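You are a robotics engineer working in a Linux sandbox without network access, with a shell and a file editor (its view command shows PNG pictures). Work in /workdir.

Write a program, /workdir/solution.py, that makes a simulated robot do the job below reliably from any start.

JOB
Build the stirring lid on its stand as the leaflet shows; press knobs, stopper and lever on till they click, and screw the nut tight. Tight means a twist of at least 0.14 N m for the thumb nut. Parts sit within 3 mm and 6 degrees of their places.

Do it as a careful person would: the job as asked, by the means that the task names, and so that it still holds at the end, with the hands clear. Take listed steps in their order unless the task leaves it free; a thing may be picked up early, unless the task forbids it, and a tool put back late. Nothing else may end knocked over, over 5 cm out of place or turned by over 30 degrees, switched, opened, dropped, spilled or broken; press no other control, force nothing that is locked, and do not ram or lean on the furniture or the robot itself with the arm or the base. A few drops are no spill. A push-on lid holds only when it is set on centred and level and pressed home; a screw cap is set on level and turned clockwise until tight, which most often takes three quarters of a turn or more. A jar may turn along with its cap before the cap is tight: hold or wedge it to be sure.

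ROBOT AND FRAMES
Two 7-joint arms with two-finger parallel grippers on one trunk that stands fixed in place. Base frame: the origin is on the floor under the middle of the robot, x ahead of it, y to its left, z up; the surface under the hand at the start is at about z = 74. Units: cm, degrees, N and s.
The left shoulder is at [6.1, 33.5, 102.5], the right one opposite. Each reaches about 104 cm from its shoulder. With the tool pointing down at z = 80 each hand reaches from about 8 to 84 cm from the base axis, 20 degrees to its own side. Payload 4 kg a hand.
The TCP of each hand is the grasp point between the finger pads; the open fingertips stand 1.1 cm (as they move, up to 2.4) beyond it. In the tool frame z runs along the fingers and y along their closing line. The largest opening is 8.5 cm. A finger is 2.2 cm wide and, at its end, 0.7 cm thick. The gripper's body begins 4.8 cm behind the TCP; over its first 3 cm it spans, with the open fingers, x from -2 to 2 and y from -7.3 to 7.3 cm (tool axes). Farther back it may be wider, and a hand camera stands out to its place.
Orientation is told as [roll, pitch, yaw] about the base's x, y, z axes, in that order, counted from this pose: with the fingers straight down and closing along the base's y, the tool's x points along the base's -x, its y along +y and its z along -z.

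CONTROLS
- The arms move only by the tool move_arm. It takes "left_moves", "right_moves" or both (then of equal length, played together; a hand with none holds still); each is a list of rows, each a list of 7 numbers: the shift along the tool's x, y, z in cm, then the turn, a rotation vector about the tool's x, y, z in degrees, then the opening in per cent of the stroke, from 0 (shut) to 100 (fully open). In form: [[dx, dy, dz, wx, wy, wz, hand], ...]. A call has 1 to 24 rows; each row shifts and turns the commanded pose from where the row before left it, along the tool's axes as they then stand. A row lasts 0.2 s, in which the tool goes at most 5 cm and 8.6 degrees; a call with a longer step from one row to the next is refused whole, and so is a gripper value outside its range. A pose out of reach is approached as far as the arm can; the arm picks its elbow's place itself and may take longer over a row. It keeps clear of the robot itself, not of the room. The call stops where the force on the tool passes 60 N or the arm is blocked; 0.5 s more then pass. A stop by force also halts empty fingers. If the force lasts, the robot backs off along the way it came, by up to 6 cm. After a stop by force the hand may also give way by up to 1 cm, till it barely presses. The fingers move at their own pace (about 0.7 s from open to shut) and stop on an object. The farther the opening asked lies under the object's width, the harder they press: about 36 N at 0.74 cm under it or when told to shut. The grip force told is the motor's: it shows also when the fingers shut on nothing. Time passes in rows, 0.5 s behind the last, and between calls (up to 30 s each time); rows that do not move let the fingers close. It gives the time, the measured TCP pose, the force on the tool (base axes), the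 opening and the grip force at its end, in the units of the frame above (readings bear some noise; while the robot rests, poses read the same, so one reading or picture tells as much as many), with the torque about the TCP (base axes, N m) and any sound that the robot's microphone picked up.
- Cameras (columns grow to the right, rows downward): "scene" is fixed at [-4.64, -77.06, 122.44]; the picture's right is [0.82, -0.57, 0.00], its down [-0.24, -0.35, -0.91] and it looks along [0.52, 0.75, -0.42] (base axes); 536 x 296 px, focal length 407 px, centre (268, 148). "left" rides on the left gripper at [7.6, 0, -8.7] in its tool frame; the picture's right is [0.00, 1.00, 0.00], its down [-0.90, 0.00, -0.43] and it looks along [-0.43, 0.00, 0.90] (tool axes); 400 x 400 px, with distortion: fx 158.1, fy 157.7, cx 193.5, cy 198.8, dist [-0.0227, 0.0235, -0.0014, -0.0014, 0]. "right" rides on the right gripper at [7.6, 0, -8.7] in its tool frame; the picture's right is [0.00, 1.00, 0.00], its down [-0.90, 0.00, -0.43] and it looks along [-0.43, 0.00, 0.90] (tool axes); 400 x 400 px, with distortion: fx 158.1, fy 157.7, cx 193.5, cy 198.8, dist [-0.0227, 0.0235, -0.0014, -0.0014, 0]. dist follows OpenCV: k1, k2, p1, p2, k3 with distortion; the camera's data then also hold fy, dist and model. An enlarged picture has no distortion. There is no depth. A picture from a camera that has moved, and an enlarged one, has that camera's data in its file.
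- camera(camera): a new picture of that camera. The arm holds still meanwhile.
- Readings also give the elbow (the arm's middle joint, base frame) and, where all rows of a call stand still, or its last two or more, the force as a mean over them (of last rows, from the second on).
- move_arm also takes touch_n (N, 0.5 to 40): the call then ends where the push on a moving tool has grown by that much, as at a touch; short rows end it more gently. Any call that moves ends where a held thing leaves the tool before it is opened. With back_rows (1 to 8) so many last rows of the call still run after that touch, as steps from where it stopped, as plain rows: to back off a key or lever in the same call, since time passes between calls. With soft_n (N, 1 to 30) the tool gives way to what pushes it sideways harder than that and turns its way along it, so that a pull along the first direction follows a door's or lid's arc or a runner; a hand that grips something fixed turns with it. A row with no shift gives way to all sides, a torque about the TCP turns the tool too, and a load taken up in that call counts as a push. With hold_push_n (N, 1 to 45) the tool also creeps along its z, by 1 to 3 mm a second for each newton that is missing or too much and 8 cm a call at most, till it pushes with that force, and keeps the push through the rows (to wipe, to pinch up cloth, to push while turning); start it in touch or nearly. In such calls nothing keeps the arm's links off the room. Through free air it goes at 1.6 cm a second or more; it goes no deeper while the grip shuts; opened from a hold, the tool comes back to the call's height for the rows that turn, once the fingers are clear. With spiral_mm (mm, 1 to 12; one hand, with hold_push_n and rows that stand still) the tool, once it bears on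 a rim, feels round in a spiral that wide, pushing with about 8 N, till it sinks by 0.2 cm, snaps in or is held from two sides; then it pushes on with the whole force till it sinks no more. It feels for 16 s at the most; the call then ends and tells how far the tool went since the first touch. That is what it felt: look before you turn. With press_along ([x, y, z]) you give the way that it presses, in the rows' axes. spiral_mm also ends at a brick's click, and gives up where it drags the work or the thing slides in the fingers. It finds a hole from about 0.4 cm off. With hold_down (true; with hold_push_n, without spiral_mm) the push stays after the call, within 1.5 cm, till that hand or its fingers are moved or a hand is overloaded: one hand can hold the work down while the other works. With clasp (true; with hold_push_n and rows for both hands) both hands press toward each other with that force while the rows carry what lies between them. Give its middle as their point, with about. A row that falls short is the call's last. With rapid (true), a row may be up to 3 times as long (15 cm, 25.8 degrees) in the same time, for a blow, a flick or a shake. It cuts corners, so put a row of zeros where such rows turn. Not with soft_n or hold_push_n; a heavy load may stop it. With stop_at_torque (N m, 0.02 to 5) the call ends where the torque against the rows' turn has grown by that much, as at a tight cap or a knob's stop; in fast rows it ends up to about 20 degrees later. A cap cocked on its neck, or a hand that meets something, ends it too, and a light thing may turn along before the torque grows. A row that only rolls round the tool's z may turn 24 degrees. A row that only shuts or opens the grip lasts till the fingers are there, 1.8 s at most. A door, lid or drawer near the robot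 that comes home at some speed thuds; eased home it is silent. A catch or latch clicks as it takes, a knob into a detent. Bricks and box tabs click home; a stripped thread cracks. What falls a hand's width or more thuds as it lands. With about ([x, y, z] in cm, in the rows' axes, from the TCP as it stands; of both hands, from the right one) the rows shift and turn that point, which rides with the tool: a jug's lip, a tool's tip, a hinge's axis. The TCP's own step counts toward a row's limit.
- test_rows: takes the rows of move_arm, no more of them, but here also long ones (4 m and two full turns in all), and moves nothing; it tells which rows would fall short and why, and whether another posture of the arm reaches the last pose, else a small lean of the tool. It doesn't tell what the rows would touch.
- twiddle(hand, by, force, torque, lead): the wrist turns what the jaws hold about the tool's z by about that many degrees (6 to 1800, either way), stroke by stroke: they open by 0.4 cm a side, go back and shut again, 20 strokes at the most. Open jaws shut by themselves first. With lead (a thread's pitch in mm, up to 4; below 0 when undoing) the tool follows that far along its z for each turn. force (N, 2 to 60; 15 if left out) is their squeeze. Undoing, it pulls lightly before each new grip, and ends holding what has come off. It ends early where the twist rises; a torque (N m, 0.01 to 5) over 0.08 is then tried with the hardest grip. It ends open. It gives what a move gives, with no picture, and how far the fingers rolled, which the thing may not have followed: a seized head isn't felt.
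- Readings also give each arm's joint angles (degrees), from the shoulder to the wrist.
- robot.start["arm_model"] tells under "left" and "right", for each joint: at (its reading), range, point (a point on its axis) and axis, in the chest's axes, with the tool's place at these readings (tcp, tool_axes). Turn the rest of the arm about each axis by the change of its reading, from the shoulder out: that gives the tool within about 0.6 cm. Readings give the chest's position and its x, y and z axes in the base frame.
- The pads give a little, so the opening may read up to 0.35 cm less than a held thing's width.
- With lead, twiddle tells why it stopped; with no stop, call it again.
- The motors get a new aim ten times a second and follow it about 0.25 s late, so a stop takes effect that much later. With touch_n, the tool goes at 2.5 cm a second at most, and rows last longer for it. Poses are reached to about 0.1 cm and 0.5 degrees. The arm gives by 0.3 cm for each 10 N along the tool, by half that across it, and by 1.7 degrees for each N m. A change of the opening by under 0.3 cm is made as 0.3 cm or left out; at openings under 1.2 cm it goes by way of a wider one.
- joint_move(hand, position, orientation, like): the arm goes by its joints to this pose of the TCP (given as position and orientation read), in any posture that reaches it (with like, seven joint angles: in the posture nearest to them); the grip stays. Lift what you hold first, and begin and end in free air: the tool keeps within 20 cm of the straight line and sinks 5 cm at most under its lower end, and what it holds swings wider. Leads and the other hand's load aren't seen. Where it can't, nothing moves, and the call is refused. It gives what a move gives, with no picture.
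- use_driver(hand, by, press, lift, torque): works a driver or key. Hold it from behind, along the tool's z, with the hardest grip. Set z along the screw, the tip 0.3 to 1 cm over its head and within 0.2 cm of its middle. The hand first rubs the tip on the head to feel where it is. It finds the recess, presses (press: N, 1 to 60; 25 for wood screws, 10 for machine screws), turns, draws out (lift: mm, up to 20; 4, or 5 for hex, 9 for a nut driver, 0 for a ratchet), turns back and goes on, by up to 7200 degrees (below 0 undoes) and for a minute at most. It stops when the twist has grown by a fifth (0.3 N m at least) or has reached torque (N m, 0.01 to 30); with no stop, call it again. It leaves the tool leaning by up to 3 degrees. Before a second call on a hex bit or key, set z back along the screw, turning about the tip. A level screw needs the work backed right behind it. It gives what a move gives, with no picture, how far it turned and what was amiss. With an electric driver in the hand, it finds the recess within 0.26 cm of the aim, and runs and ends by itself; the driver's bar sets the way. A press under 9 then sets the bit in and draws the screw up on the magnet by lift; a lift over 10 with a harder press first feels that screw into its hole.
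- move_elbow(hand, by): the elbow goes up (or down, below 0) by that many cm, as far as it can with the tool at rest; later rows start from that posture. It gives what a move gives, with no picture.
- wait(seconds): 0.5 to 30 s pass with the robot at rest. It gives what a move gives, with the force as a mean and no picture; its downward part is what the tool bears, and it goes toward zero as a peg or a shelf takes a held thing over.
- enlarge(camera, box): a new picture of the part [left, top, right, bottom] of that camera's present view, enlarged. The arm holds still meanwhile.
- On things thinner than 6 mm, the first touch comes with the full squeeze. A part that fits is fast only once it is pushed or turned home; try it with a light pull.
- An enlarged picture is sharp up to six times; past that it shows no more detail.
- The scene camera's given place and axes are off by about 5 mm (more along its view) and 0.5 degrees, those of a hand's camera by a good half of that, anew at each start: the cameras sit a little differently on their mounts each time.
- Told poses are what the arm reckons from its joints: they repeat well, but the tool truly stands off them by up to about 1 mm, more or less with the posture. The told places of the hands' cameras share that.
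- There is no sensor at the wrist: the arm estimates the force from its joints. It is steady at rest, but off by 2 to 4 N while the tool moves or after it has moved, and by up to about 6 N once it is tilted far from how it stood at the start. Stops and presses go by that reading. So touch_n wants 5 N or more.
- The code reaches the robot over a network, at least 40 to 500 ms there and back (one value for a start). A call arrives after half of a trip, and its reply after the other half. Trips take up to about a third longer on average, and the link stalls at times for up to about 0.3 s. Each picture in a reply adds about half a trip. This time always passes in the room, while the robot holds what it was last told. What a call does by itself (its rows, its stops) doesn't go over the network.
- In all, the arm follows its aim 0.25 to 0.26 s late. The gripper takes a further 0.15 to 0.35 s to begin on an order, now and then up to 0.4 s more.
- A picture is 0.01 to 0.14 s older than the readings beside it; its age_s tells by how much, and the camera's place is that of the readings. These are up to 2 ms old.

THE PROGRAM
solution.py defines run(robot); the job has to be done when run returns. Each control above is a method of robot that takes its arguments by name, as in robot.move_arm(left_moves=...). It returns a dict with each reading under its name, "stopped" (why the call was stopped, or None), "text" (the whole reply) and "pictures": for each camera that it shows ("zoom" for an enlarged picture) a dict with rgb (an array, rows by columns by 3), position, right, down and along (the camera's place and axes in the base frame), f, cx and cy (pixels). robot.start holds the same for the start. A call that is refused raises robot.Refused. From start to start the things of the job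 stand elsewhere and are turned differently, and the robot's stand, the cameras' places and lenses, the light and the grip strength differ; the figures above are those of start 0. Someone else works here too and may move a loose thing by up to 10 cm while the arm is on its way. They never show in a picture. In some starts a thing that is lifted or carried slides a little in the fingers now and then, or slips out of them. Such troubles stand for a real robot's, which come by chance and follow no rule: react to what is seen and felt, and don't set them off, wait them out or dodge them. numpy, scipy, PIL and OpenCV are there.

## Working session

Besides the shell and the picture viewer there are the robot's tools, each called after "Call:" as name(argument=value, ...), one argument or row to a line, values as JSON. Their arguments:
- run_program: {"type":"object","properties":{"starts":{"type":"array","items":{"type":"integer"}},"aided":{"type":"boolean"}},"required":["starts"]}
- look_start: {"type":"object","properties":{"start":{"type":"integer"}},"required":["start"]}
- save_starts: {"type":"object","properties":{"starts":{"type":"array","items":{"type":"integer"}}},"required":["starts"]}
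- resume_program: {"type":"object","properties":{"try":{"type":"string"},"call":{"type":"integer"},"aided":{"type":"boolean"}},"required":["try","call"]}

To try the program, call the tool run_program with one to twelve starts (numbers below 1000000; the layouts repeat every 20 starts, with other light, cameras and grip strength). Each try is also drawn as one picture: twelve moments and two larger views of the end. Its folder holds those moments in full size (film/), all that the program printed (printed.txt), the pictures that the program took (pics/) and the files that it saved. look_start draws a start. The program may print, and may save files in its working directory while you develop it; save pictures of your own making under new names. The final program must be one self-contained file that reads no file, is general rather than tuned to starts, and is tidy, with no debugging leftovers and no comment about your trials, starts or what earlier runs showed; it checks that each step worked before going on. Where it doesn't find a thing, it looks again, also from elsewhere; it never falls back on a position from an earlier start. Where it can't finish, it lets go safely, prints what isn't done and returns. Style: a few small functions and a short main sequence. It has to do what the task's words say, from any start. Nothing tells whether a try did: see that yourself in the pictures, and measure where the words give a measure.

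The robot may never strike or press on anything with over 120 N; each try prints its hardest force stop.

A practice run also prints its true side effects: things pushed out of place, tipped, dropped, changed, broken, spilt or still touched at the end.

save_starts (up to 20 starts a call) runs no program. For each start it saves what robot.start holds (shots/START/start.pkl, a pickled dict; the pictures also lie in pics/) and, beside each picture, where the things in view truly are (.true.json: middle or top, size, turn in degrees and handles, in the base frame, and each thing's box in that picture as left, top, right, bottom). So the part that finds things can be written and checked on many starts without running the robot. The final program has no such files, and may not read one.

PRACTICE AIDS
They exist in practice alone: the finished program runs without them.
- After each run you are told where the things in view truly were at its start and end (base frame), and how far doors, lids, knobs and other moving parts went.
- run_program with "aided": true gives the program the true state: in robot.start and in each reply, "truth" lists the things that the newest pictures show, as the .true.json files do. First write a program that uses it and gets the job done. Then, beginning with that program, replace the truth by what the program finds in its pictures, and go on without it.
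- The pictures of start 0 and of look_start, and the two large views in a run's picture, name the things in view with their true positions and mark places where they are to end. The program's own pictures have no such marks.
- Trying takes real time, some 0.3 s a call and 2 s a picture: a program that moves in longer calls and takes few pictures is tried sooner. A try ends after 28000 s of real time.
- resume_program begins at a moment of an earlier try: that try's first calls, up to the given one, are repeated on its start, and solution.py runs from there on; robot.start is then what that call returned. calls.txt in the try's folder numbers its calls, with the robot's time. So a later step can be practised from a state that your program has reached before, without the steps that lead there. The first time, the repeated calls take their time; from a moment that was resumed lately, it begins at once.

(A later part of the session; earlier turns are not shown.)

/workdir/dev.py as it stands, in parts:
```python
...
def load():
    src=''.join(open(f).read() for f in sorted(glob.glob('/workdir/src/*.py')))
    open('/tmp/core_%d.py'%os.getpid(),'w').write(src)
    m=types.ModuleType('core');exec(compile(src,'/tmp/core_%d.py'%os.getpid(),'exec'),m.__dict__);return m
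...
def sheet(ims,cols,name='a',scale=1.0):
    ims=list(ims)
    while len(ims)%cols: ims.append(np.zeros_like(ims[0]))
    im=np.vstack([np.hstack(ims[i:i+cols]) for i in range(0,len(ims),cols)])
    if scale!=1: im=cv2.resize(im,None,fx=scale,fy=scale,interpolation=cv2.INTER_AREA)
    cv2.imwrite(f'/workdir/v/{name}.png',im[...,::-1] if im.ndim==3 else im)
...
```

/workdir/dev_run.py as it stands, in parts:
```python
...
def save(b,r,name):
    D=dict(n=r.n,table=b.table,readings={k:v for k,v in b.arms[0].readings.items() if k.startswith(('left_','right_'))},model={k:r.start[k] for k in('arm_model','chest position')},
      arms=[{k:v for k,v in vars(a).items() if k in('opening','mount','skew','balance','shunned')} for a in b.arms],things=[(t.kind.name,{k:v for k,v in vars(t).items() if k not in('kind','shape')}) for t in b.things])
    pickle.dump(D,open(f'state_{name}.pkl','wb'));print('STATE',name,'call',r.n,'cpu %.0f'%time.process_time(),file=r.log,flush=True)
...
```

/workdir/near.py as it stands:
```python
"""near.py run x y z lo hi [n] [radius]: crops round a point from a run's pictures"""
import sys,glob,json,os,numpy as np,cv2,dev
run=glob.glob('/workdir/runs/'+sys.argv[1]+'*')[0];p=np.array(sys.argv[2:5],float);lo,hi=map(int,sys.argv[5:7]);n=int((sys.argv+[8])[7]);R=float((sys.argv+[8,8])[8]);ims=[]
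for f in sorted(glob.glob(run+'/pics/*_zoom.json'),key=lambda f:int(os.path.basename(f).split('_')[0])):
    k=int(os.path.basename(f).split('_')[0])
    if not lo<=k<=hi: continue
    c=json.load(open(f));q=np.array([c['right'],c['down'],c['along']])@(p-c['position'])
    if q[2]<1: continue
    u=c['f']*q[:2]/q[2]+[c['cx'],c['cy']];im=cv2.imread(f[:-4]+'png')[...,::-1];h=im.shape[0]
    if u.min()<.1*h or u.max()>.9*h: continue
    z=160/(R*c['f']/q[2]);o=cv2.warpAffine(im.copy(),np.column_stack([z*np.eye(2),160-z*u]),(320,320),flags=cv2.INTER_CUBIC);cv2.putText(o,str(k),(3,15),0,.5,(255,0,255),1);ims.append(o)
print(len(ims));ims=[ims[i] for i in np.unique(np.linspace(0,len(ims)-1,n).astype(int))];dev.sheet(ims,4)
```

View /workdir/v/a.png

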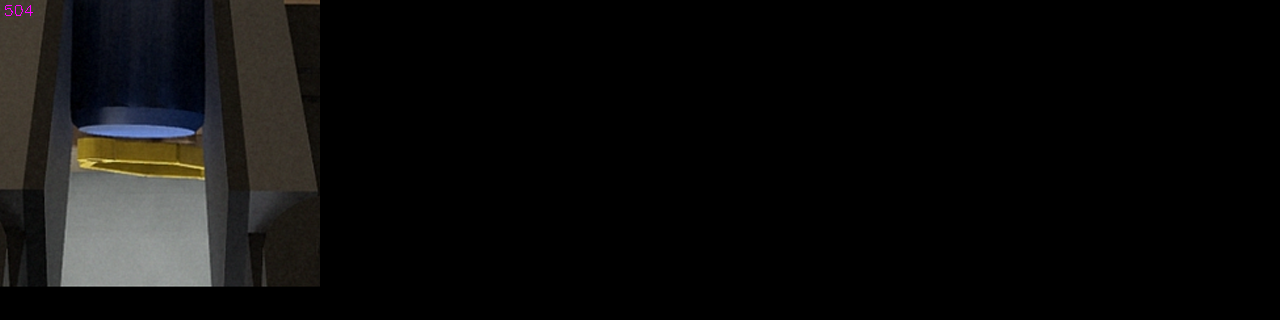

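View /workdir/v/leaf.png

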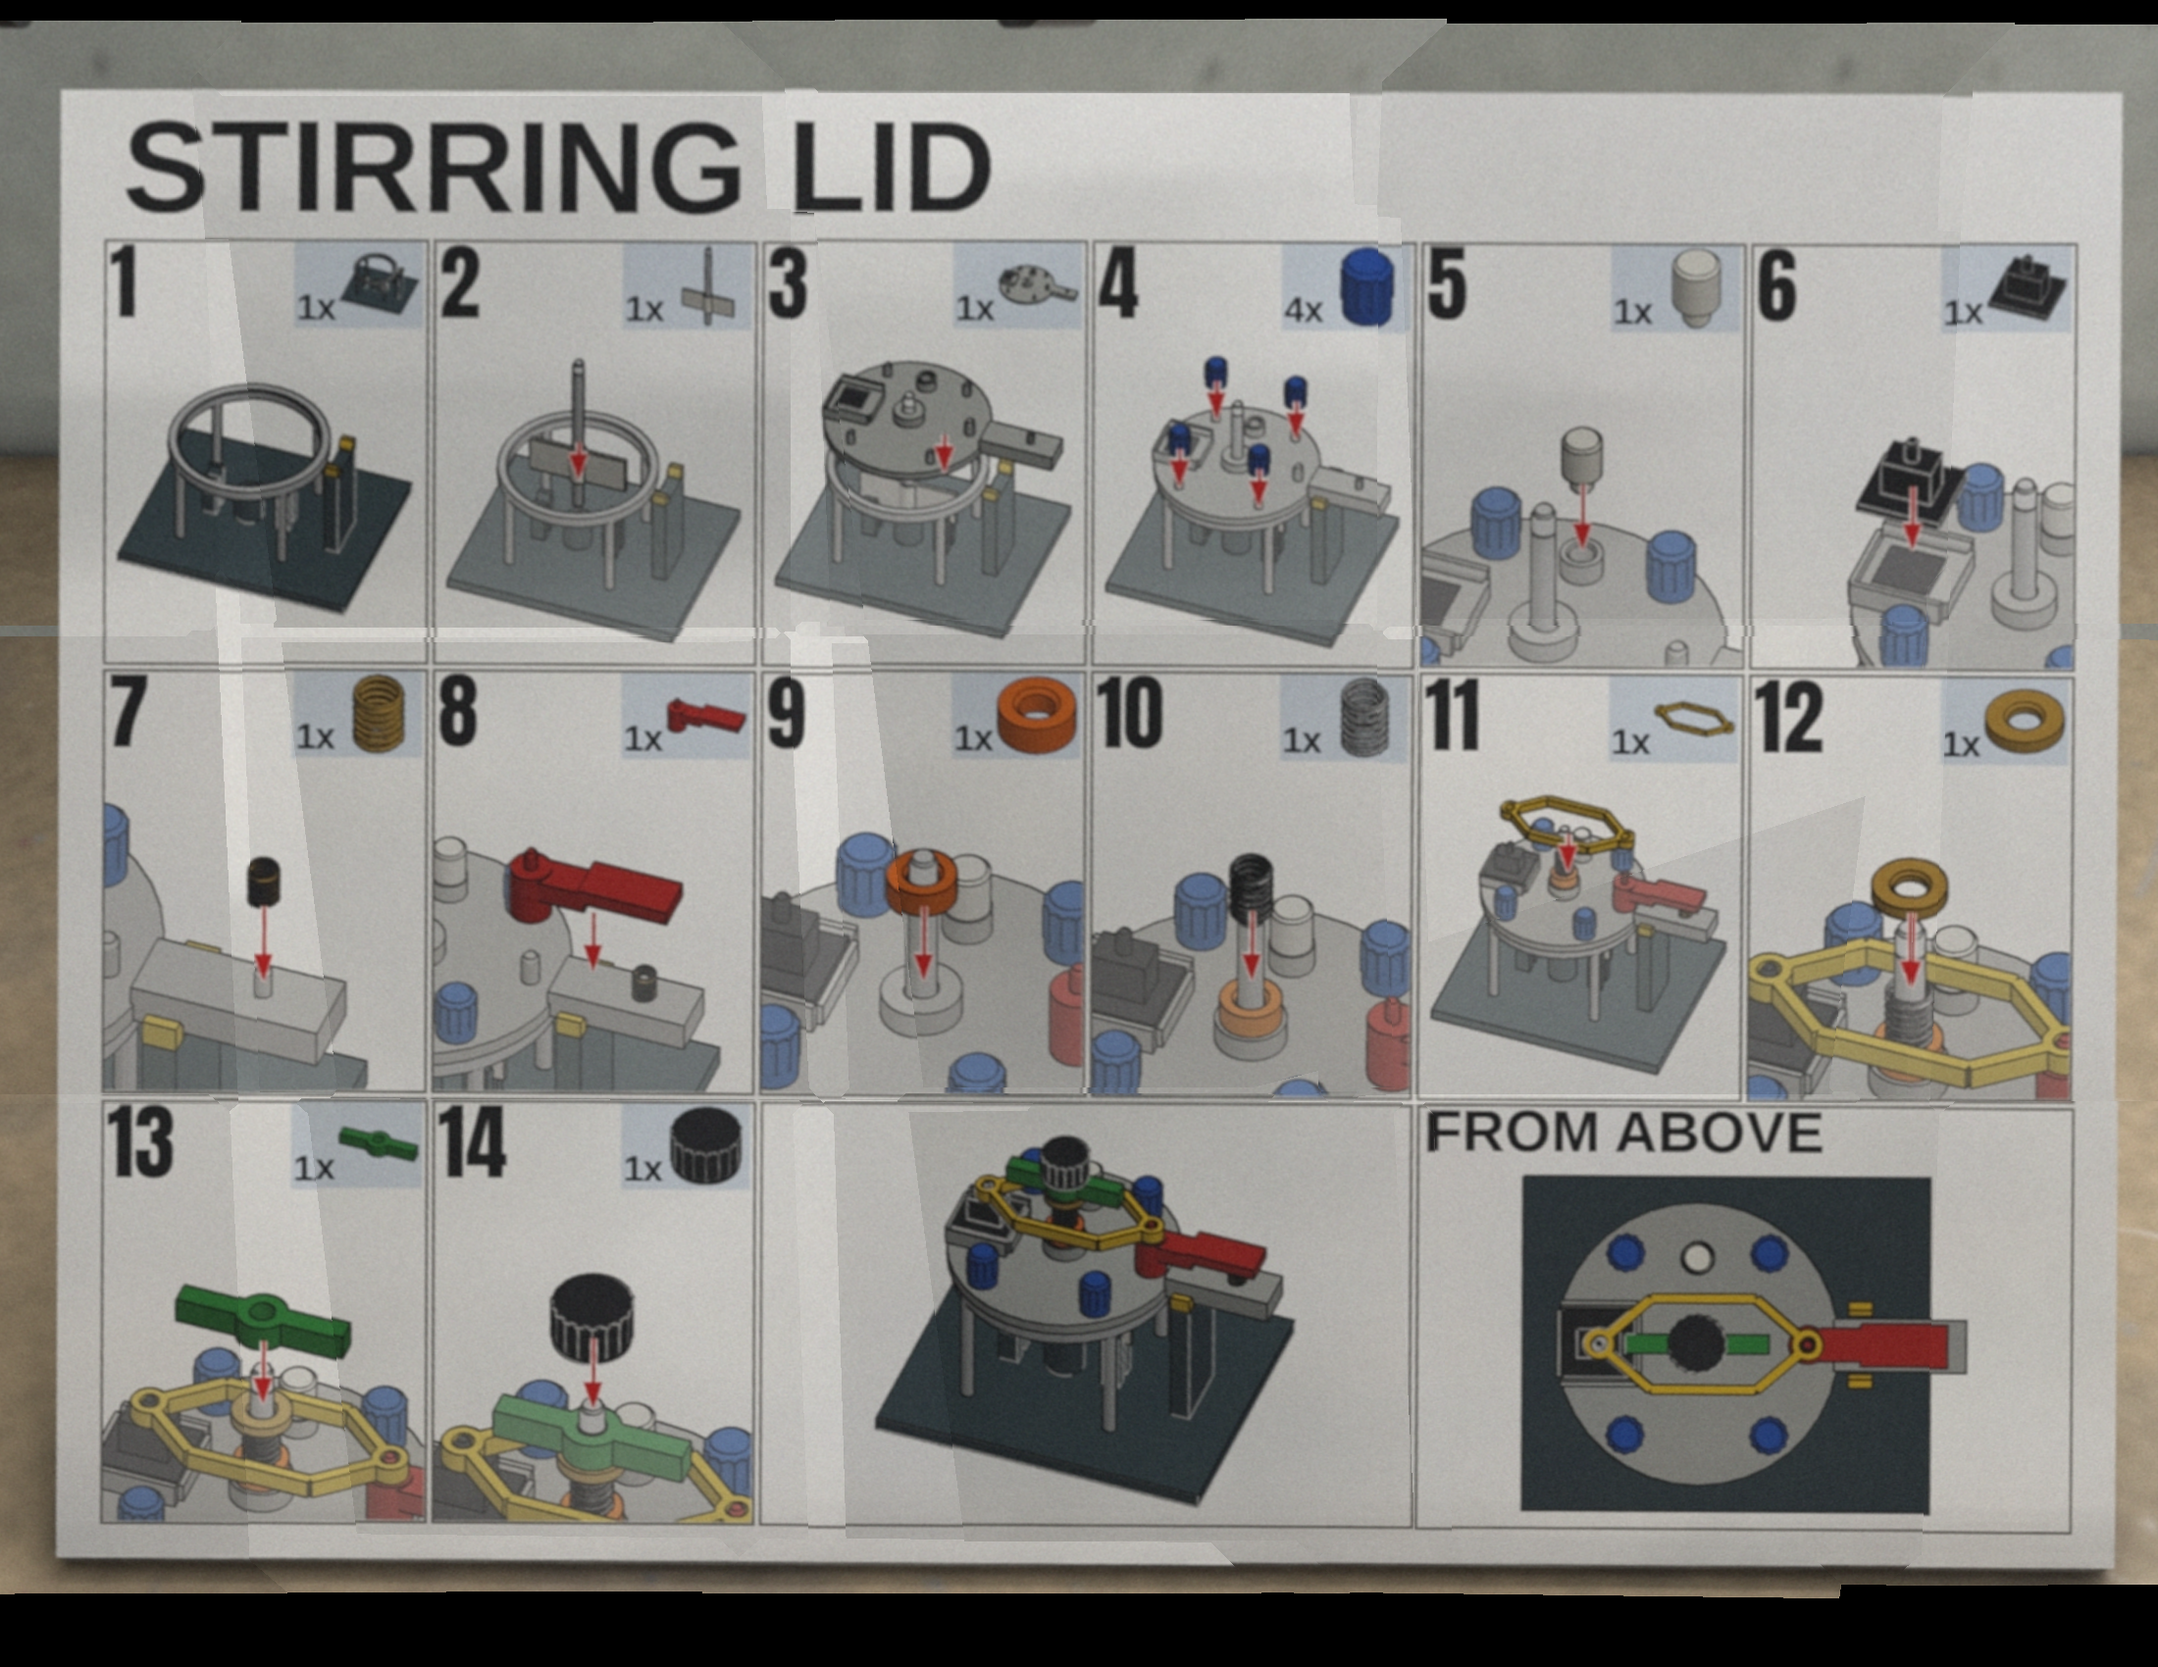

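Call:
run_program(
  starts=[47,48,49,50,51,52,53,54],
)

```text
start 47: the program ran to its end; ended at 2253 s after 1291 calls; force stops 1, the hardest at 60 N; side effects: none; picture: runs/049_start47/film.png
truly, at the start (base frame, cm): stirring paddle middle [49.4, 23.7, 81.9], turned -96.0 degrees; pouring lid middle [35.2, 26.2, 76.6], turned 100.0 degrees; spout shutter middle [45.8, -18.8, 76.4], turned -169.0 degrees; short spring middle [44.0, -23.9, 75.8], turned -177.0 degrees; link frame middle [50.5, 34.5, 76.3], turned -96.0 degrees; shaft seal middle [39.4, -11.5, 75.6], turned -4.0 degrees; long spring middle [40.0, -21.7, 76.1], turned 99.0 degrees; thrust washer middle [47.4, -12.7, 76.1], turned -90.0 degrees; drive bar middle [52.4, -15.0, 75.7], turned -90.0 degrees; clamp knob middle [53.3, -32.7, 74.7], turned -55.0 degrees; clamp knob middle [47.1, -23.8, 75.9], turned 8.0 degrees; clamp knob middle [37.1, -26.1, 75.9], turned -28.0 degrees; clamp knob middle [42.8, -12.6, 75.9], turned -7.0 degrees; vent stopper middle [47.4, -28.3, 76.3], turned -90.0 degrees; thumb lever middle [52.4, -26.0, 76.7], turned -90.0 degrees; thumb nut middle [30.7, -26.5, 75.2], turned -89.0 degrees
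truly, at the end (base frame, cm): stirring paddle middle [47.9, 4.0, 81.8], turned -89.0 degrees; pouring lid middle [48.0, 1.3, 82.9], turned -90.0 degrees; spout shutter middle [48.0, 8.1, 84.5], turned 90.0 degrees; short spring middle [47.9, -5.3, 84.0], turned 148.0 degrees; link frame middle [47.8, 4.7, 85.4], turned -95.0 degrees; shaft seal middle [48.0, 3.9, 84.0], turned -45.0 degrees; long spring middle [48.0, 3.9, 85.3], turned 105.0 degrees; thrust washer middle [48.0, 3.9, 86.4], turned -20.0 degrees; drive bar middle [48.0, 3.9, 87.1], turned -90.0 degrees; clamp knob middle [44.2, 6.9, 83.8], turned 116.0 degrees; clamp knob middle [44.2, 0.9, 83.8], turned 161.0 degrees; clamp knob middle [51.8, 0.9, 83.8], turned -68.0 degrees; clamp knob middle [51.8, 6.9, 83.8], turned 117.0 degrees; vent stopper middle [51.6, 3.9, 83.9], turned -83.0 degrees; thumb lever middle [48.0, -3.2, 84.3], turned -90.0 degrees; thumb nut middle [48.0, 3.9, 88.5], turned 2.0 degrees
Trying again, as the lever slipped in the fingers.
Trying again, as the lever slipped in the fingers.
Trying again, as the lever is not seen on its seat.
Trying again, as the seal was not gripped as planned.

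start 48: the program ran to its end; ended at 1594 s after 959 calls; force stops 0; side effects: none; picture: runs/049_start48/film.png
truly, at the start (base frame, cm): stirring paddle middle [50.8, 26.1, 81.9], turned -91.0 degrees; pouring lid middle [37.6, 29.8, 76.6], turned 112.0 degrees; spout shutter middle [47.4, -17.9, 76.4], turned -90.0 degrees; short spring middle [37.6, -21.1, 75.8], turned 11.0 degrees; link frame middle [51.0, 36.9, 76.3], turned -91.0 degrees; shaft seal middle [41.9, -12.7, 75.6], turned -90.0 degrees; long spring middle [45.4, -24.5, 76.1], turned -25.0 degrees; thrust washer middle [47.4, -12.7, 76.1], turned -90.0 degrees; drive bar middle [52.0, -18.0, 75.7], turned -112.0 degrees; clamp knob middle [30.8, -28.7, 74.7], turned -91.0 degrees; clamp knob middle [36.4, -17.9, 76.2], turned -90.0 degrees; clamp knob middle [37.9, -24.4, 75.9], turned -81.0 degrees; clamp knob middle [34.7, -21.3, 75.9], turned -74.0 degrees; vent stopper middle [38.0, -9.6, 75.8], turned 30.0 degrees; thumb lever middle [52.4, -26.0, 76.7], turned -90.0 degrees; thumb nut middle [38.6, -29.6, 76.0], turned 85.0 degrees
truly, at the end (base frame, cm): stirring paddle middle [47.9, 4.0, 81.8], turned -90.0 degrees; pouring lid middle [48.0, 1.3, 82.9], turned -90.0 degrees; spout shutter middle [48.0, 8.0, 84.5], turned -90.0 degrees; short spring middle [48.0, -5.2, 84.0], turned 41.0 degrees; link frame middle [48.0, 3.8, 85.4], turned -90.0 degrees; shaft seal middle [48.0, 4.0, 84.0], turned -135.0 degrees; long spring middle [47.9, 4.0, 85.3], turned -11.0 degrees; thrust washer middle [48.0, 3.9, 86.4], turned -113.0 degrees; drive bar middle [48.0, 3.9, 87.1], turned -90.0 degrees; clamp knob middle [51.8, 7.0, 83.8], turned 89.0 degrees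; clamp knob middle [51.8, 1.0, 83.8], turned -70.0 degrees; clamp knob middle [44.2, 7.0, 83.8], turned 118.0 degrees; clamp knob middle [44.2, 1.0, 83.8], turned 56.0 degrees; vent stopper middle [51.6, 4.0, 83.9], turned 153.0 degrees; thumb lever middle [47.9, -3.1, 84.3], turned -90.0 degrees; thumb nut middle [48.0, 4.0, 88.5], turned 40.0 degrees

start 49: the program ran to its end; ended at 1581 s after 943 calls; force stops 0; side effects: none; picture: runs/049_start49/film.png
truly, at the start (base frame, cm): stirring paddle middle [51.9, 36.1, 81.9], turned -91.0 degrees; pouring lid middle [36.2, 37.2, 76.6], turned -106.0 degrees; spout shutter middle [47.4, -7.9, 76.4], turned -90.0 degrees; short spring middle [39.9, -14.7, 75.8], turned -62.0 degrees; link frame middle [52.1, 46.9, 76.3], turned -91.0 degrees; shaft seal middle [51.1, -23.6, 74.4], turned -67.0 degrees; long spring middle [52.6, -10.2, 76.1], turned 55.0 degrees; thrust washer middle [47.4, -2.7, 76.1], turned -90.0 degrees; drive bar middle [52.4, -5.0, 75.7], turned -90.0 degrees; clamp knob middle [35.3, 2.8, 74.7], turned 100.0 degrees; clamp knob middle [46.5, -12.4, 75.9], turned -77.0 degrees; clamp knob middle [40.0, -10.8, 75.9], turned -85.0 degrees; clamp knob middle [30.8, -13.1, 74.7], turned 116.0 degrees; vent stopper middle [47.4, -18.3, 76.3], turned -90.0 degrees; thumb lever middle [52.4, -16.0, 76.7], turned -90.0 degrees; thumb nut middle [31.7, -7.0, 75.4], turned 152.0 degrees
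truly, at the end (base frame, cm): stirring paddle middle [47.9, 13.9, 81.8], turned -89.0 degrees; pouring lid middle [47.8, 11.2, 82.9], turned -90.0 degrees; spout shutter middle [47.8, 18.0, 84.5], turned -90.0 degrees; short spring middle [47.8, 4.8, 84.0], turned -132.0 degrees; link frame middle [47.8, 13.7, 85.4], turned 90.0 degrees; shaft seal middle [47.8, 13.9, 84.0], turned -17.0 degrees; long spring middle [47.9, 13.9, 85.3], turned 123.0 degrees; thrust washer middle [47.8, 13.9, 86.4], turned -115.0 degrees; drive bar middle [47.8, 13.8, 87.1], turned -90.0 degrees; clamp knob middle [51.7, 16.9, 83.8], turned 60.0 degrees; clamp knob middle [44.0, 10.9, 83.8], turned -85.0 degrees; clamp knob middle [51.6, 10.9, 83.8], turned -62.0 degrees; clamp knob middle [44.1, 16.9, 83.8], turned 44.0 degrees; vent stopper middle [51.4, 13.9, 83.9], turned -10.0 degrees; thumb lever middle [47.8, 6.8, 84.3], turned -90.0 degrees; thumb nut middle [47.8, 13.9, 88.5], turned -107.0 degrees

start 50: the program ran to its end; ended at 1980 s after 1019 calls; force stops 0; side effects: none; picture: runs/049_start50/film.png
truly, at the start (base frame, cm): stirring paddle middle [50.7, 26.5, 81.9], turned -85.0 degrees; pouring lid middle [36.0, 34.6, 76.6], turned 69.0 degrees; spout shutter middle [47.4, -12.9, 76.4], turned -90.0 degrees; short spring middle [45.7, -20.5, 75.8], turned -60.0 degrees; link frame middle [49.8, 37.3, 76.3], turned -85.0 degrees; shaft seal middle [37.4, -6.0, 75.6], turned -145.0 degrees; long spring middle [42.3, -15.3, 76.1], turned -14.0 degrees; thrust washer middle [47.4, -7.7, 76.1], turned -90.0 degrees; drive bar middle [52.4, -10.0, 75.7], turned -90.0 degrees; clamp knob middle [29.1, -12.8, 74.7], turned 106.0 degrees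; clamp knob middle [42.0, -19.5, 75.9], turned 23.0 degrees; clamp knob middle [36.4, -18.1, 76.2], turned -90.0 degrees; clamp knob middle [31.0, -15.2, 74.7], turned 164.0 degrees; vent stopper middle [33.2, -21.5, 75.8], turned -136.0 degrees; thumb lever middle [52.4, -21.0, 76.7], turned -90.0 degrees; thumb nut middle [43.3, -24.8, 76.0], turned 32.0 degrees
truly, at the end (base frame, cm): stirring paddle middle [47.9, 9.0, 81.8], turned -89.0 degrees; pouring lid middle [47.8, 6.4, 82.9], turned -90.0 degrees; spout shutter middle [47.7, 13.1, 84.5], turned -89.0 degrees; short spring middle [47.9, -0.1, 84.0], turned 0.0 degrees; link frame middle [47.8, 8.8, 85.4], turned -89.0 degrees; shaft seal middle [47.8, 9.0, 84.0], turned -157.0 degrees; long spring middle [47.8, 9.0, 85.3], turned 87.0 degrees; thrust washer middle [47.8, 9.0, 86.4], turned -67.0 degrees; drive bar middle [47.8, 9.0, 87.1], turned -89.0 degrees; clamp knob middle [51.6, 12.1, 83.8], turned -128.0 degrees; clamp knob middle [44.0, 6.0, 83.8], turned 117.0 degrees; clamp knob middle [51.6, 6.1, 83.8], turned -54.0 degrees; clamp knob middle [44.0, 12.0, 83.8], turned 156.0 degrees; vent stopper middle [51.4, 9.1, 83.9], turned 172.0 degrees; thumb lever middle [47.9, 1.9, 84.3], turned -89.0 degrees; thumb nut middle [47.8, 9.1, 88.5], turned 30.0 degrees

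start 51: the program ran to its end; ended at 1714 s after 977 calls; force stops 0; side effects: none; picture: runs/049_start51/film.png
truly, at the start (base frame, cm): stirring paddle middle [54.1, 29.3, 81.9], turned -86.0 degrees; pouring lid middle [41.7, 33.8, 76.6], turned -86.0 degrees; spout shutter middle [52.4, -12.9, 76.4], turned -90.0 degrees; short spring middle [45.6, -8.0, 75.8], turned 65.0 degrees; link frame middle [53.3, 40.1, 76.3], turned -86.0 degrees; shaft seal middle [39.8, -3.8, 75.0], turned -90.0 degrees; long spring middle [46.9, -19.4, 76.1], turned 166.0 degrees; thrust washer middle [52.4, -7.7, 76.1], turned -90.0 degrees; drive bar middle [57.7, -12.5, 75.7], turned 67.0 degrees; clamp knob middle [40.4, -19.5, 75.9], turned -47.0 degrees; clamp knob middle [41.4, -12.9, 76.2], turned -90.0 degrees; clamp knob middle [52.0, -18.3, 75.9], turned -1.0 degrees; clamp knob middle [40.0, -27.2, 75.0], turned -112.0 degrees; vent stopper middle [44.7, -24.3, 75.8], turned -49.0 degrees; thumb lever middle [57.4, -21.0, 76.7], turned -90.0 degrees; thumb nut middle [33.5, -9.2, 74.8], turned -177.0 degrees
truly, at the end (base frame, cm): stirring paddle middle [52.9, 9.0, 81.8], turned -89.0 degrees; pouring lid middle [52.8, 6.4, 82.9], turned -90.0 degrees; spout shutter middle [52.8, 13.1, 84.5], turned -90.0 degrees; short spring middle [52.8, -0.2, 84.0], turned 73.0 degrees; link frame middle [52.8, 8.7, 85.4], turned -90.0 degrees; shaft seal middle [52.8, 9.0, 84.0], turned -143.0 degrees; long spring middle [52.8, 9.0, 85.3], turned 133.0 degrees; thrust washer middle [52.8, 9.0, 86.4], turned -116.0 degrees; drive bar middle [52.8, 9.0, 87.1], turned 90.0 degrees; clamp knob middle [49.0, 6.0, 83.8], turned 150.0 degrees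; clamp knob middle [56.6, 12.0, 83.8], turned -106.0 degrees; clamp knob middle [49.0, 12.0, 83.8], turned 176.0 degrees; clamp knob middle [56.6, 6.0, 83.8], turned -47.0 degrees; vent stopper middle [56.4, 9.0, 83.9], turned 53.0 degrees; thumb lever middle [52.8, 1.9, 84.3], turned -90.0 degrees; thumb nut middle [52.8, 9.0, 88.5], turned 91.0 degrees
Trying again, as the stopper slipped in the fingers.

start 52: the program ran to its end; ended at 1650 s after 892 calls; force stops 0; side effects: none; picture: runs/049_start52/film.png
truly, at the start (base frame, cm): stirring paddle middle [46.0, 28.4, 81.9], turned -88.0 degrees; pouring lid middle [31.5, 32.9, 76.6], turned -62.0 degrees; spout shutter middle [42.4, -12.9, 76.4], turned -90.0 degrees; short spring middle [42.6, -18.5, 75.8], turned -134.0 degrees; link frame middle [45.5, 39.2, 76.3], turned -88.0 degrees; shaft seal middle [32.0, -3.8, 74.9], turned -166.0 degrees; long spring middle [36.9, -12.9, 76.1], turned -90.0 degrees; thrust washer middle [42.4, -7.7, 76.1], turned -90.0 degrees; drive bar middle [47.4, -10.0, 75.7], turned -90.0 degrees; clamp knob middle [31.4, -7.7, 76.2], turned -90.0 degrees; clamp knob middle [31.4, -12.9, 76.2], turned -90.0 degrees; clamp knob middle [33.9, -15.8, 75.9], turned -55.0 degrees; clamp knob middle [43.6, -25.0, 75.9], turned 122.0 degrees; vent stopper middle [29.0, -17.9, 75.8], turned -78.0 degrees; thumb lever middle [47.4, -21.0, 76.7], turned -90.0 degrees; thumb nut middle [30.5, -25.5, 76.0], turned 31.0 degrees
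truly, at the end (base frame, cm): stirring paddle middle [42.9, 9.0, 81.8], turned -90.0 degrees; pouring lid middle [42.8, 6.4, 82.9], turned -89.0 degrees; spout shutter middle [42.7, 13.1, 84.5], turned -90.0 degrees; short spring middle [42.9, -0.1, 84.0], turned -129.0 degrees; link frame middle [42.8, 8.7, 85.4], turned -90.0 degrees; shaft seal middle [42.8, 9.0, 84.0], turned -80.0 degrees; long spring middle [42.9, 9.0, 85.3], turned -62.0 degrees; thrust washer middle [42.8, 9.0, 86.4], turned -42.0 degrees; drive bar middle [42.8, 9.0, 87.1], turned -87.0 degrees; clamp knob middle [46.6, 12.1, 83.8], turned -114.0 degrees; clamp knob middle [46.6, 6.1, 83.8], turned -91.0 degrees; clamp knob middle [39.0, 6.0, 83.8], turned 99.0 degrees; clamp knob middle [39.0, 12.0, 83.8], turned -48.0 degrees; vent stopper middle [46.4, 9.1, 83.9], turned -111.0 degrees; thumb lever middle [42.9, 1.9, 84.3], turned -90.0 degrees; thumb nut middle [42.8, 9.0, 88.5], turned -72.0 degrees

start 53: the program ran to its end; ended at 1864 s after 924 calls; force stops 0; side effects: none; picture: runs/049_start53/film.png
truly, at the start (base frame, cm): stirring paddle middle [52.8, 34.6, 81.9], turned -96.0 degrees; pouring lid middle [39.6, 36.1, 76.6], turned -176.0 degrees; spout shutter middle [52.4, -7.9, 76.4], turned -90.0 degrees; short spring middle [42.9, -14.2, 75.8], turned -121.0 degrees; link frame middle [53.9, 45.3, 76.3], turned -96.0 degrees; shaft seal middle [37.1, -7.1, 75.0], turned -91.0 degrees; long spring middle [54.2, -12.3, 76.1], turned 89.0 degrees; thrust washer middle [52.4, -2.7, 76.1], turned -90.0 degrees; drive bar middle [57.4, -5.0, 75.7], turned -90.0 degrees; clamp knob middle [36.7, 1.2, 75.0], turned 137.0 degrees; clamp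 knob middle [43.4, -10.0, 75.9], turned -60.0 degrees; clamp knob middle [50.1, -13.4, 75.9], turned 20.0 degrees; clamp knob middle [47.3, -0.1, 75.9], turned -29.0 degrees; vent stopper middle [50.3, -22.6, 74.6], turned -114.0 degrees; thumb lever middle [57.4, -16.0, 76.7], turned -90.0 degrees; thumb nut middle [36.8, -20.9, 75.4], turned -107.0 degrees
truly, at the end (base frame, cm): stirring paddle middle [52.9, 14.0, 81.8], turned -90.0 degrees; pouring lid middle [52.9, 11.3, 82.9], turned -89.0 degrees; spout shutter middle [52.8, 18.0, 84.5], turned -89.0 degrees; short spring middle [53.0, 4.8, 84.0], turned 167.0 degrees; link frame middle [52.9, 13.7, 85.4], turned 91.0 degrees; shaft seal middle [52.8, 14.0, 84.0], turned 35.0 degrees; long spring middle [52.8, 14.0, 85.3], turned 106.0 degrees; thrust washer middle [52.8, 14.0, 86.4], turned -67.0 degrees; drive bar middle [52.8, 14.0, 87.1], turned -89.0 degrees; clamp knob middle [56.7, 11.0, 83.8], turned -100.0 degrees; clamp knob middle [56.6, 17.0, 83.8], turned -36.0 degrees; clamp knob middle [49.0, 16.9, 83.8], turned -139.0 degrees; clamp knob middle [49.1, 10.9, 83.8], turned -100.0 degrees; vent stopper middle [56.4, 14.0, 83.9], turned -71.0 degrees; thumb lever middle [53.0, 6.9, 84.3], turned -88.0 degrees; thumb nut middle [52.8, 14.0, 88.5], turned -170.0 degrees

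start 54: the program ran to its end; ended at 1901 s after 1076 calls; force stops 0; side effects: none; picture: runs/049_start54/film.png
truly, at the start (base frame, cm): stirring paddle middle [45.4, 30.7, 81.9], turned -86.0 degrees; pouring lid middle [29.7, 33.0, 76.6], turned -177.0 degrees; spout shutter middle [42.4, -12.9, 76.4], turned -90.0 degrees; short spring middle [32.7, -20.5, 75.8], turned -163.0 degrees; link frame middle [44.8, 41.5, 76.3], turned -86.0 degrees; shaft seal middle [29.8, -27.0, 74.9], turned 176.0 degrees; long spring middle [36.9, -12.9, 76.1], turned -90.0 degrees; thrust washer middle [42.4, -7.7, 76.1], turned -90.0 degrees; drive bar middle [47.4, -10.0, 75.7], turned -90.0 degrees; clamp knob middle [39.4, -30.7, 74.7], turned -21.0 degrees; clamp knob middle [41.3, -18.2, 75.9], turned 125.0 degrees; clamp knob middle [33.4, -17.7, 75.9], turned 156.0 degrees; clamp knob middle [27.0, -19.7, 75.0], turned -67.0 degrees; vent stopper middle [26.9, -14.4, 74.6], turned -87.0 degrees; thumb lever middle [47.2, -18.9, 76.1], turned 174.0 degrees; thumb nut middle [35.4, -24.2, 76.0], turned 126.0 degrees
truly, at the end (base frame, cm): stirring paddle middle [42.9, 9.0, 81.7], turned -89.0 degrees; pouring lid middle [42.9, 6.3, 82.9], turned -89.0 degrees; spout shutter middle [42.8, 13.1, 84.5], turned -89.0 degrees; short spring middle [43.1, -0.2, 84.0], turned 179.0 degrees; link frame middle [42.9, 8.7, 85.4], turned -88.0 degrees; shaft seal middle [42.9, 9.0, 84.0], turned -104.0 degrees; long spring middle [42.8, 9.0, 85.3], turned -71.0 degrees; thrust washer middle [42.9, 9.0, 86.4], turned -123.0 degrees; drive bar middle [42.8, 9.0, 87.1], turned -89.0 degrees; clamp knob middle [39.0, 11.9, 83.8], turned 75.0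 degrees; clamp knob middle [46.6, 12.0, 83.8], turned 147.0 degrees; clamp knob middle [39.1, 5.9, 83.8], turned 176.0 degrees; clamp knob middle [46.7, 6.0, 83.8], turned 44.0 degrees; vent stopper middle [46.5, 9.0, 83.9], turned -89.0 degrees; thumb lever middle [43.0, 1.9, 84.3], turned -89.0 degrees; thumb nut middle [42.9, 9.0, 88.5], turned -170.0 degrees
```

```bash
cd /workdir && head -c 1500 runs/049_start47/calls.txt; echo; grep -n -i "stop\|snap\|thud" runs/049_start47/calls.txt | cut -c1-250 | head -40; wc runs/049_start47/calls.txt
```

```text
1 1.7 s move_arm
2 3.5 s move_arm
3 3.6 s enlarge
4 3.9 s enlarge
5 4.2 s enlarge
6 4.5 s enlarge
7 4.8 s enlarge
8 5.0 s enlarge
9 8.5 s move_arm
10 8.7 s enlarge
11 10.9 s move_arm
12 11.1 s enlarge
13 15.4 s joint_move
14 16.5 s move_arm
15 16.6 s enlarge
16 16.9 s enlarge
17 20.2 s joint_move
18 21.2 s move_arm
19 21.4 s enlarge
20 21.7 s enlarge
21 26.7 s joint_move
22 27.7 s move_arm
23 27.9 s enlarge
24 28.2 s enlarge
25 34.7 s joint_move
26 35.7 s move_arm
27 35.9 s enlarge
28 36.2 s enlarge
29 43.9 s joint_move
30 49.5 s joint_move
31 55.1 s joint_move
32 56.3 s move_arm
33 56.5 s enlarge
34 56.7 s enlarge
35 57.0 s enlarge
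36 57.3 s enlarge
37 57.6 s enlarge
38 57.9 s enlarge
39 60.8 s joint_move
40 61.9 s move_arm
41 62.0 s enlarge
42 62.3 s enlarge
43 62.6 s enlarge
44 62.9 s enlarge
45 63.2 s enlarge
46 63.5 s enlarge
47 66.6 s move_arm
48 69.3 s joint_move
49 70.4 s move_arm
50 70.6 s enlarge
51 70.9 s enlarge
52 72.2 s move_arm
53 77.8 s joint_move
54 83.4 s joint_move
55 89.1 s joint_move
56 90.2 s move_arm
57 90.3 s enlarge
58 92.8 s joint_move
59 95.2 s joint_move
60 96.3 s move_arm
61 96.4 s enlarge
62 96.7 s enlarge
63 100.0 s joint_move
64 101.1 s move_arm
65 101.3 s enlarge
66 101.6 s enlarge
67 106.5 s joint_move
68 107.5 s move_arm
69 107.7 s enlarge
70 108.0 s enlarge
71 111.9 s joint_move
72 115.6 s joint_move
73 116.7 s move_arm
74 116.9 s enlarge
75 117.2 s enlarge
76 125.0 s joint_move
77 130.6 s joint_move
78 136.3 s joint_move
79 137.4 s move_ar
 1290  5160 27949 runs/049_start47/calls.txt
```

View /workdir/runs/049_start47/film.png

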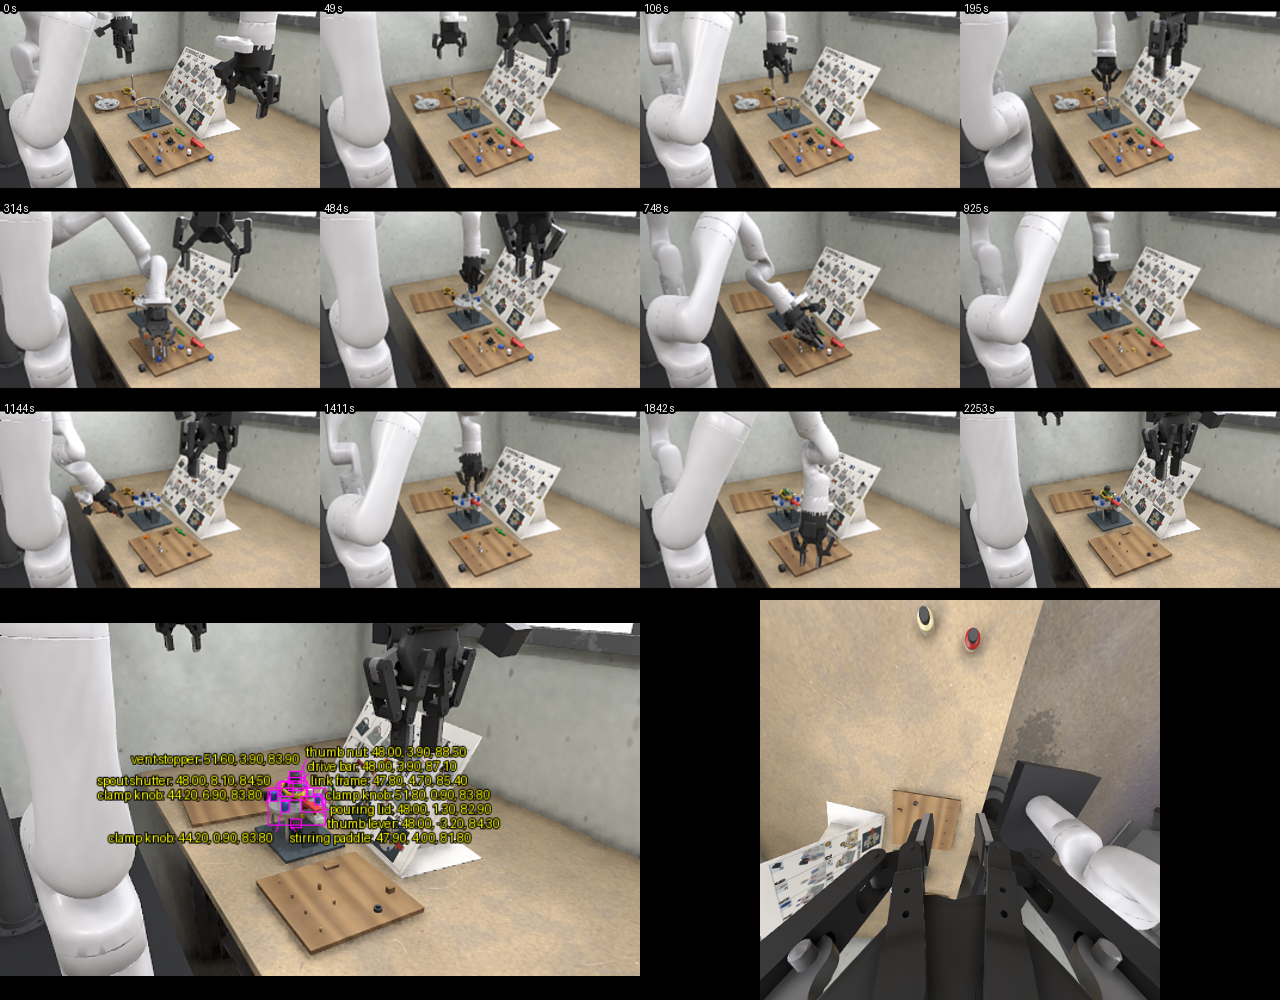

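```bash
cd /workdir && ls runs/049_start47/pics | tail -3; python near.py 049_start47 48 3.7 85.4 880 1300 24 7.5; cp v/a.png v/b.png
```

```text
998_zoom.png
999_zoom.json
999_zoom.png
44
```

View /workdir/v/b.png

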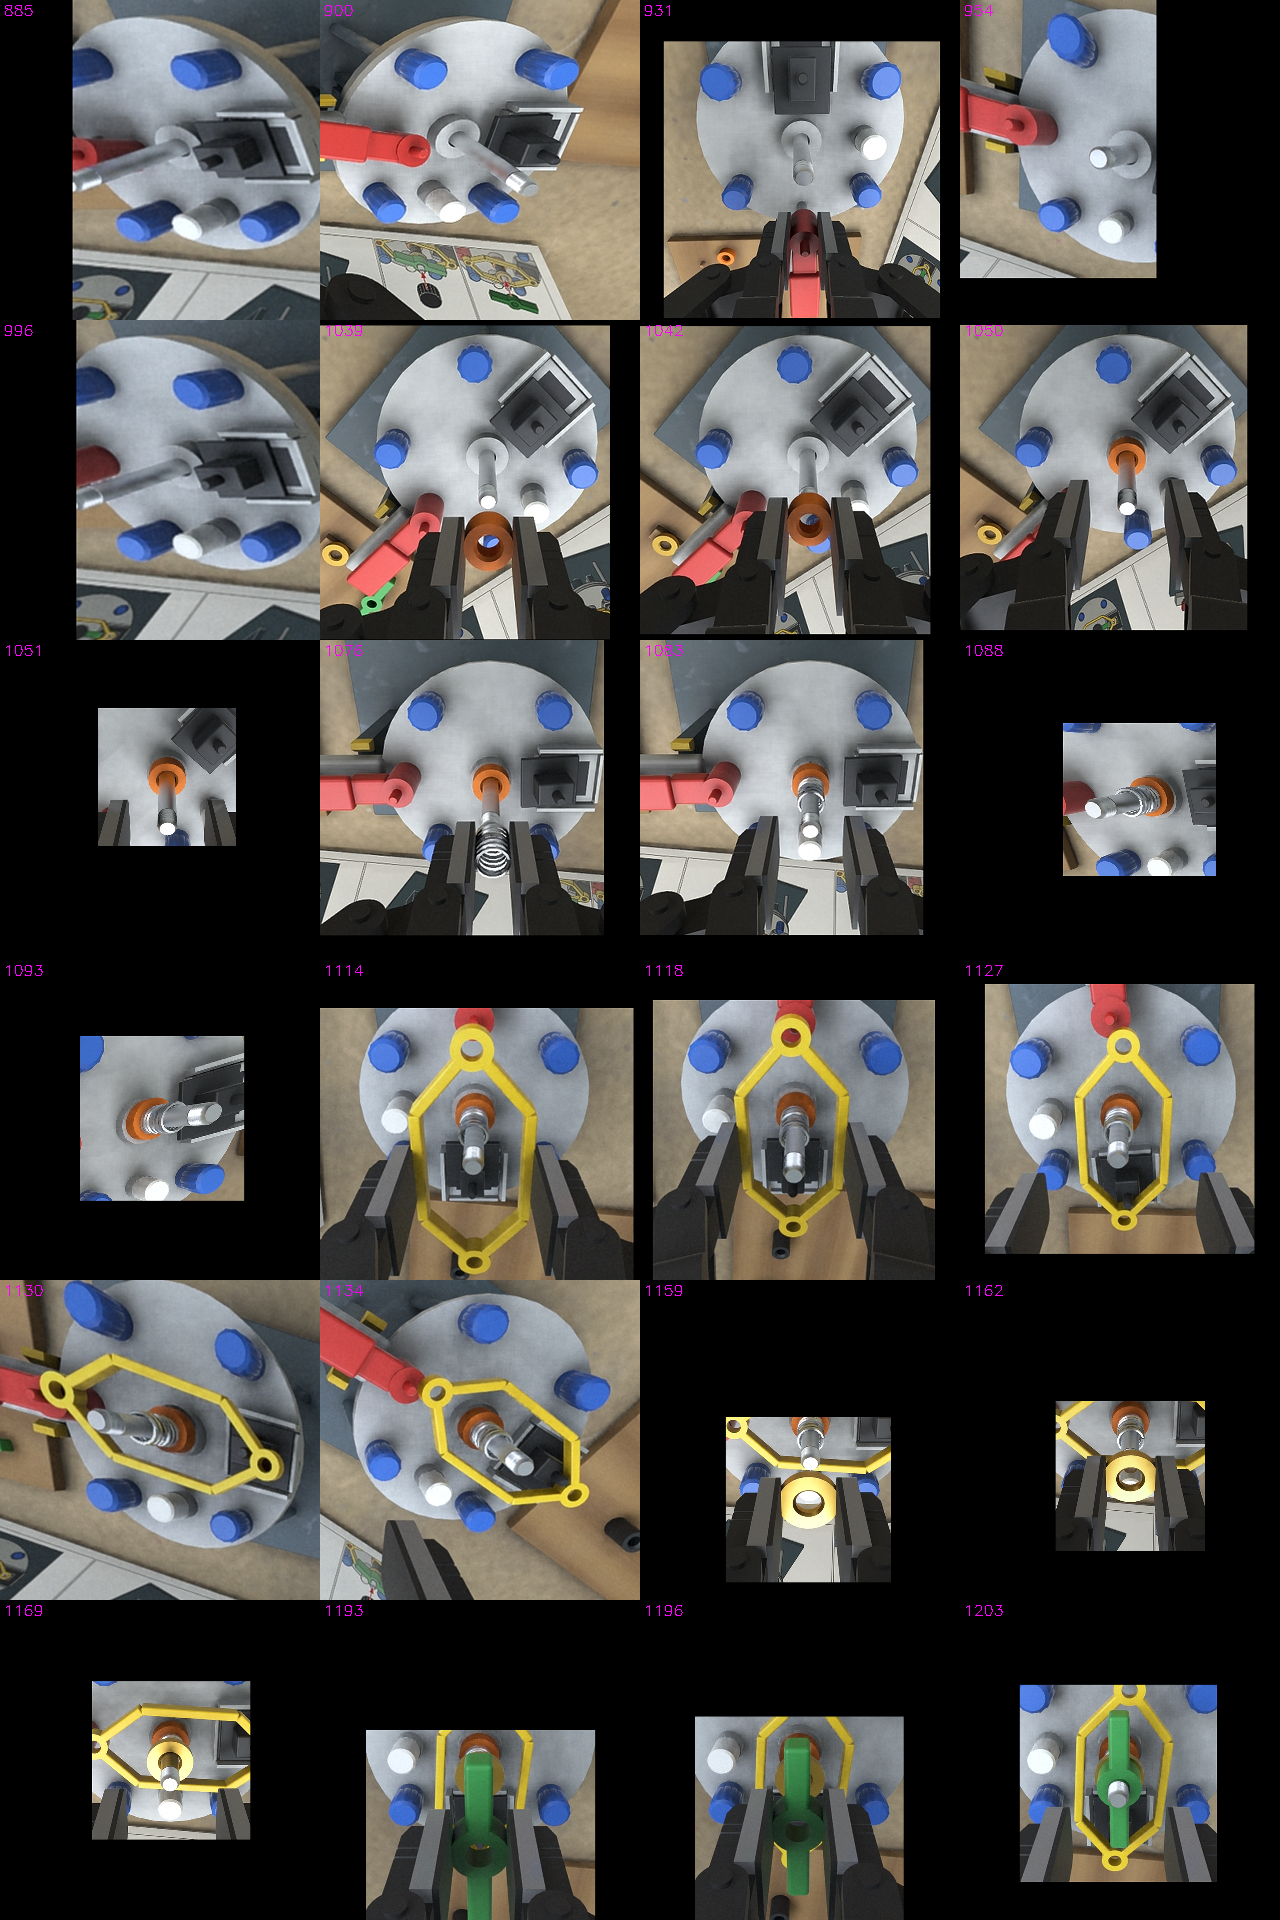

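```bash
cd /workdir && sed -n '1094,1140p' runs/049_start47/calls.txt | tr '\n' ';'; python - <<'E'
import glob,json,os,cv2,dev,numpy as np
ims=[]
for k in range(1094,1140):
    f=f'runs/049_start47/pics/{k}_zoom.png'
    if os.path.exists(f):
        im=cv2.resize(cv2.imread(f)[...,::-1],(320,320));cv2.putText(im,str(k),(3,15),0,.5,(255,0,255),1);ims.append(im)
        c=json.load(open(f[:-3]+'json'));print(k,np.round(c['position'],2),np.round(c['along'],2))
dev.sheet(ims,5)
E
```

```text
1094 1723.5 s enlarge;1095 1724.8 s move_arm;1096 1724.9 s enlarge;1097 1725.3 s enlarge;1098 1726.5 s move_arm;1099 1728.8 s move_arm;1100 1731.9 s move_arm;1101 1733.0 s move_arm;1102 1734.9 s move_arm;1103 1735.1 s enlarge;1104 1735.4 s enlarge;1105 1738.4 s move_arm;1106 1738.5 s enlarge;1107 1740.6 s move_arm;1108 1740.8 s enlarge;1109 1742.6 s move_arm;1110 1742.8 s enlarge;1111 1746.1 s move_arm;1112 1749.0 s joint_move;1113 1750.0 s move_arm;1114 1752.7 s joint_move;1115 1755.3 s joint_move;1116 1756.4 s move_arm;1117 1756.6 s enlarge;1118 1757.8 s move_arm;1119 1760.7 s move_arm;1120 1762.0 s move_arm;1121 1763.7 s move_arm;1122 1763.8 s enlarge;1123 1765.4 s move_arm;1124 1767.9 s joint_move;1125 1769.0 s move_arm;1126 1769.2 s enlarge;1127 1769.6 s enlarge;1128 1770.8 s move_arm;1129 1771.0 s enlarge;1130 1771.4 s enlarge;1131 1772.7 s move_arm;1132 1775.2 s move_arm;1133 1777.6 s move_arm;1134 1778.9 s move_arm;1135 1780.6 s move_arm;1136 1780.8 s enlarge;1137 1781.1 s enlarge;1138 1783.5 s joint_move;1139 1785.6 s joint_move;1140 1786.7 s move_arm;1098 [48.68 45.81 95.25] [ 0.41  0.12 -0.9 ]
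1100 [39.93 34.48 95.66] [ 0.38  0.22 -0.9 ]
1102 [48.67 23.19 95.12] [ 0.37  0.22 -0.9 ]
1105 [49.87 27.06 90.84] [ 0.04  0.43 -0.9 ]
1110 [49.79 27.08 90.49] [ 0.05  0.43 -0.9 ]
1113 [48.09 -3.55 99.44] [-0.    0.43 -0.9 ]
1114 [48.1  -3.56 99.45] [-0.    0.43 -0.9 ]
1117 [48.13 -3.72 97.44] [ 0.    0.43 -0.9 ]
1118 [48.13 -3.72 97.46] [ 0.    0.43 -0.9 ]
1126 [47.16 -2.57 99.96] [ 0.03  0.43 -0.9 ]
1127 [47.17 -2.57 99.97] [ 0.03  0.43 -0.9 ]
1130 [ 45.92  15.11 104.12] [ 0.42  0.11 -0.9 ]
1132 [ 37.21   3.84 104.68] [ 0.37  0.22 -0.9 ]
1134 [ 46.    -7.5  104.09] [ 0.37  0.22 -0.9 ]
```

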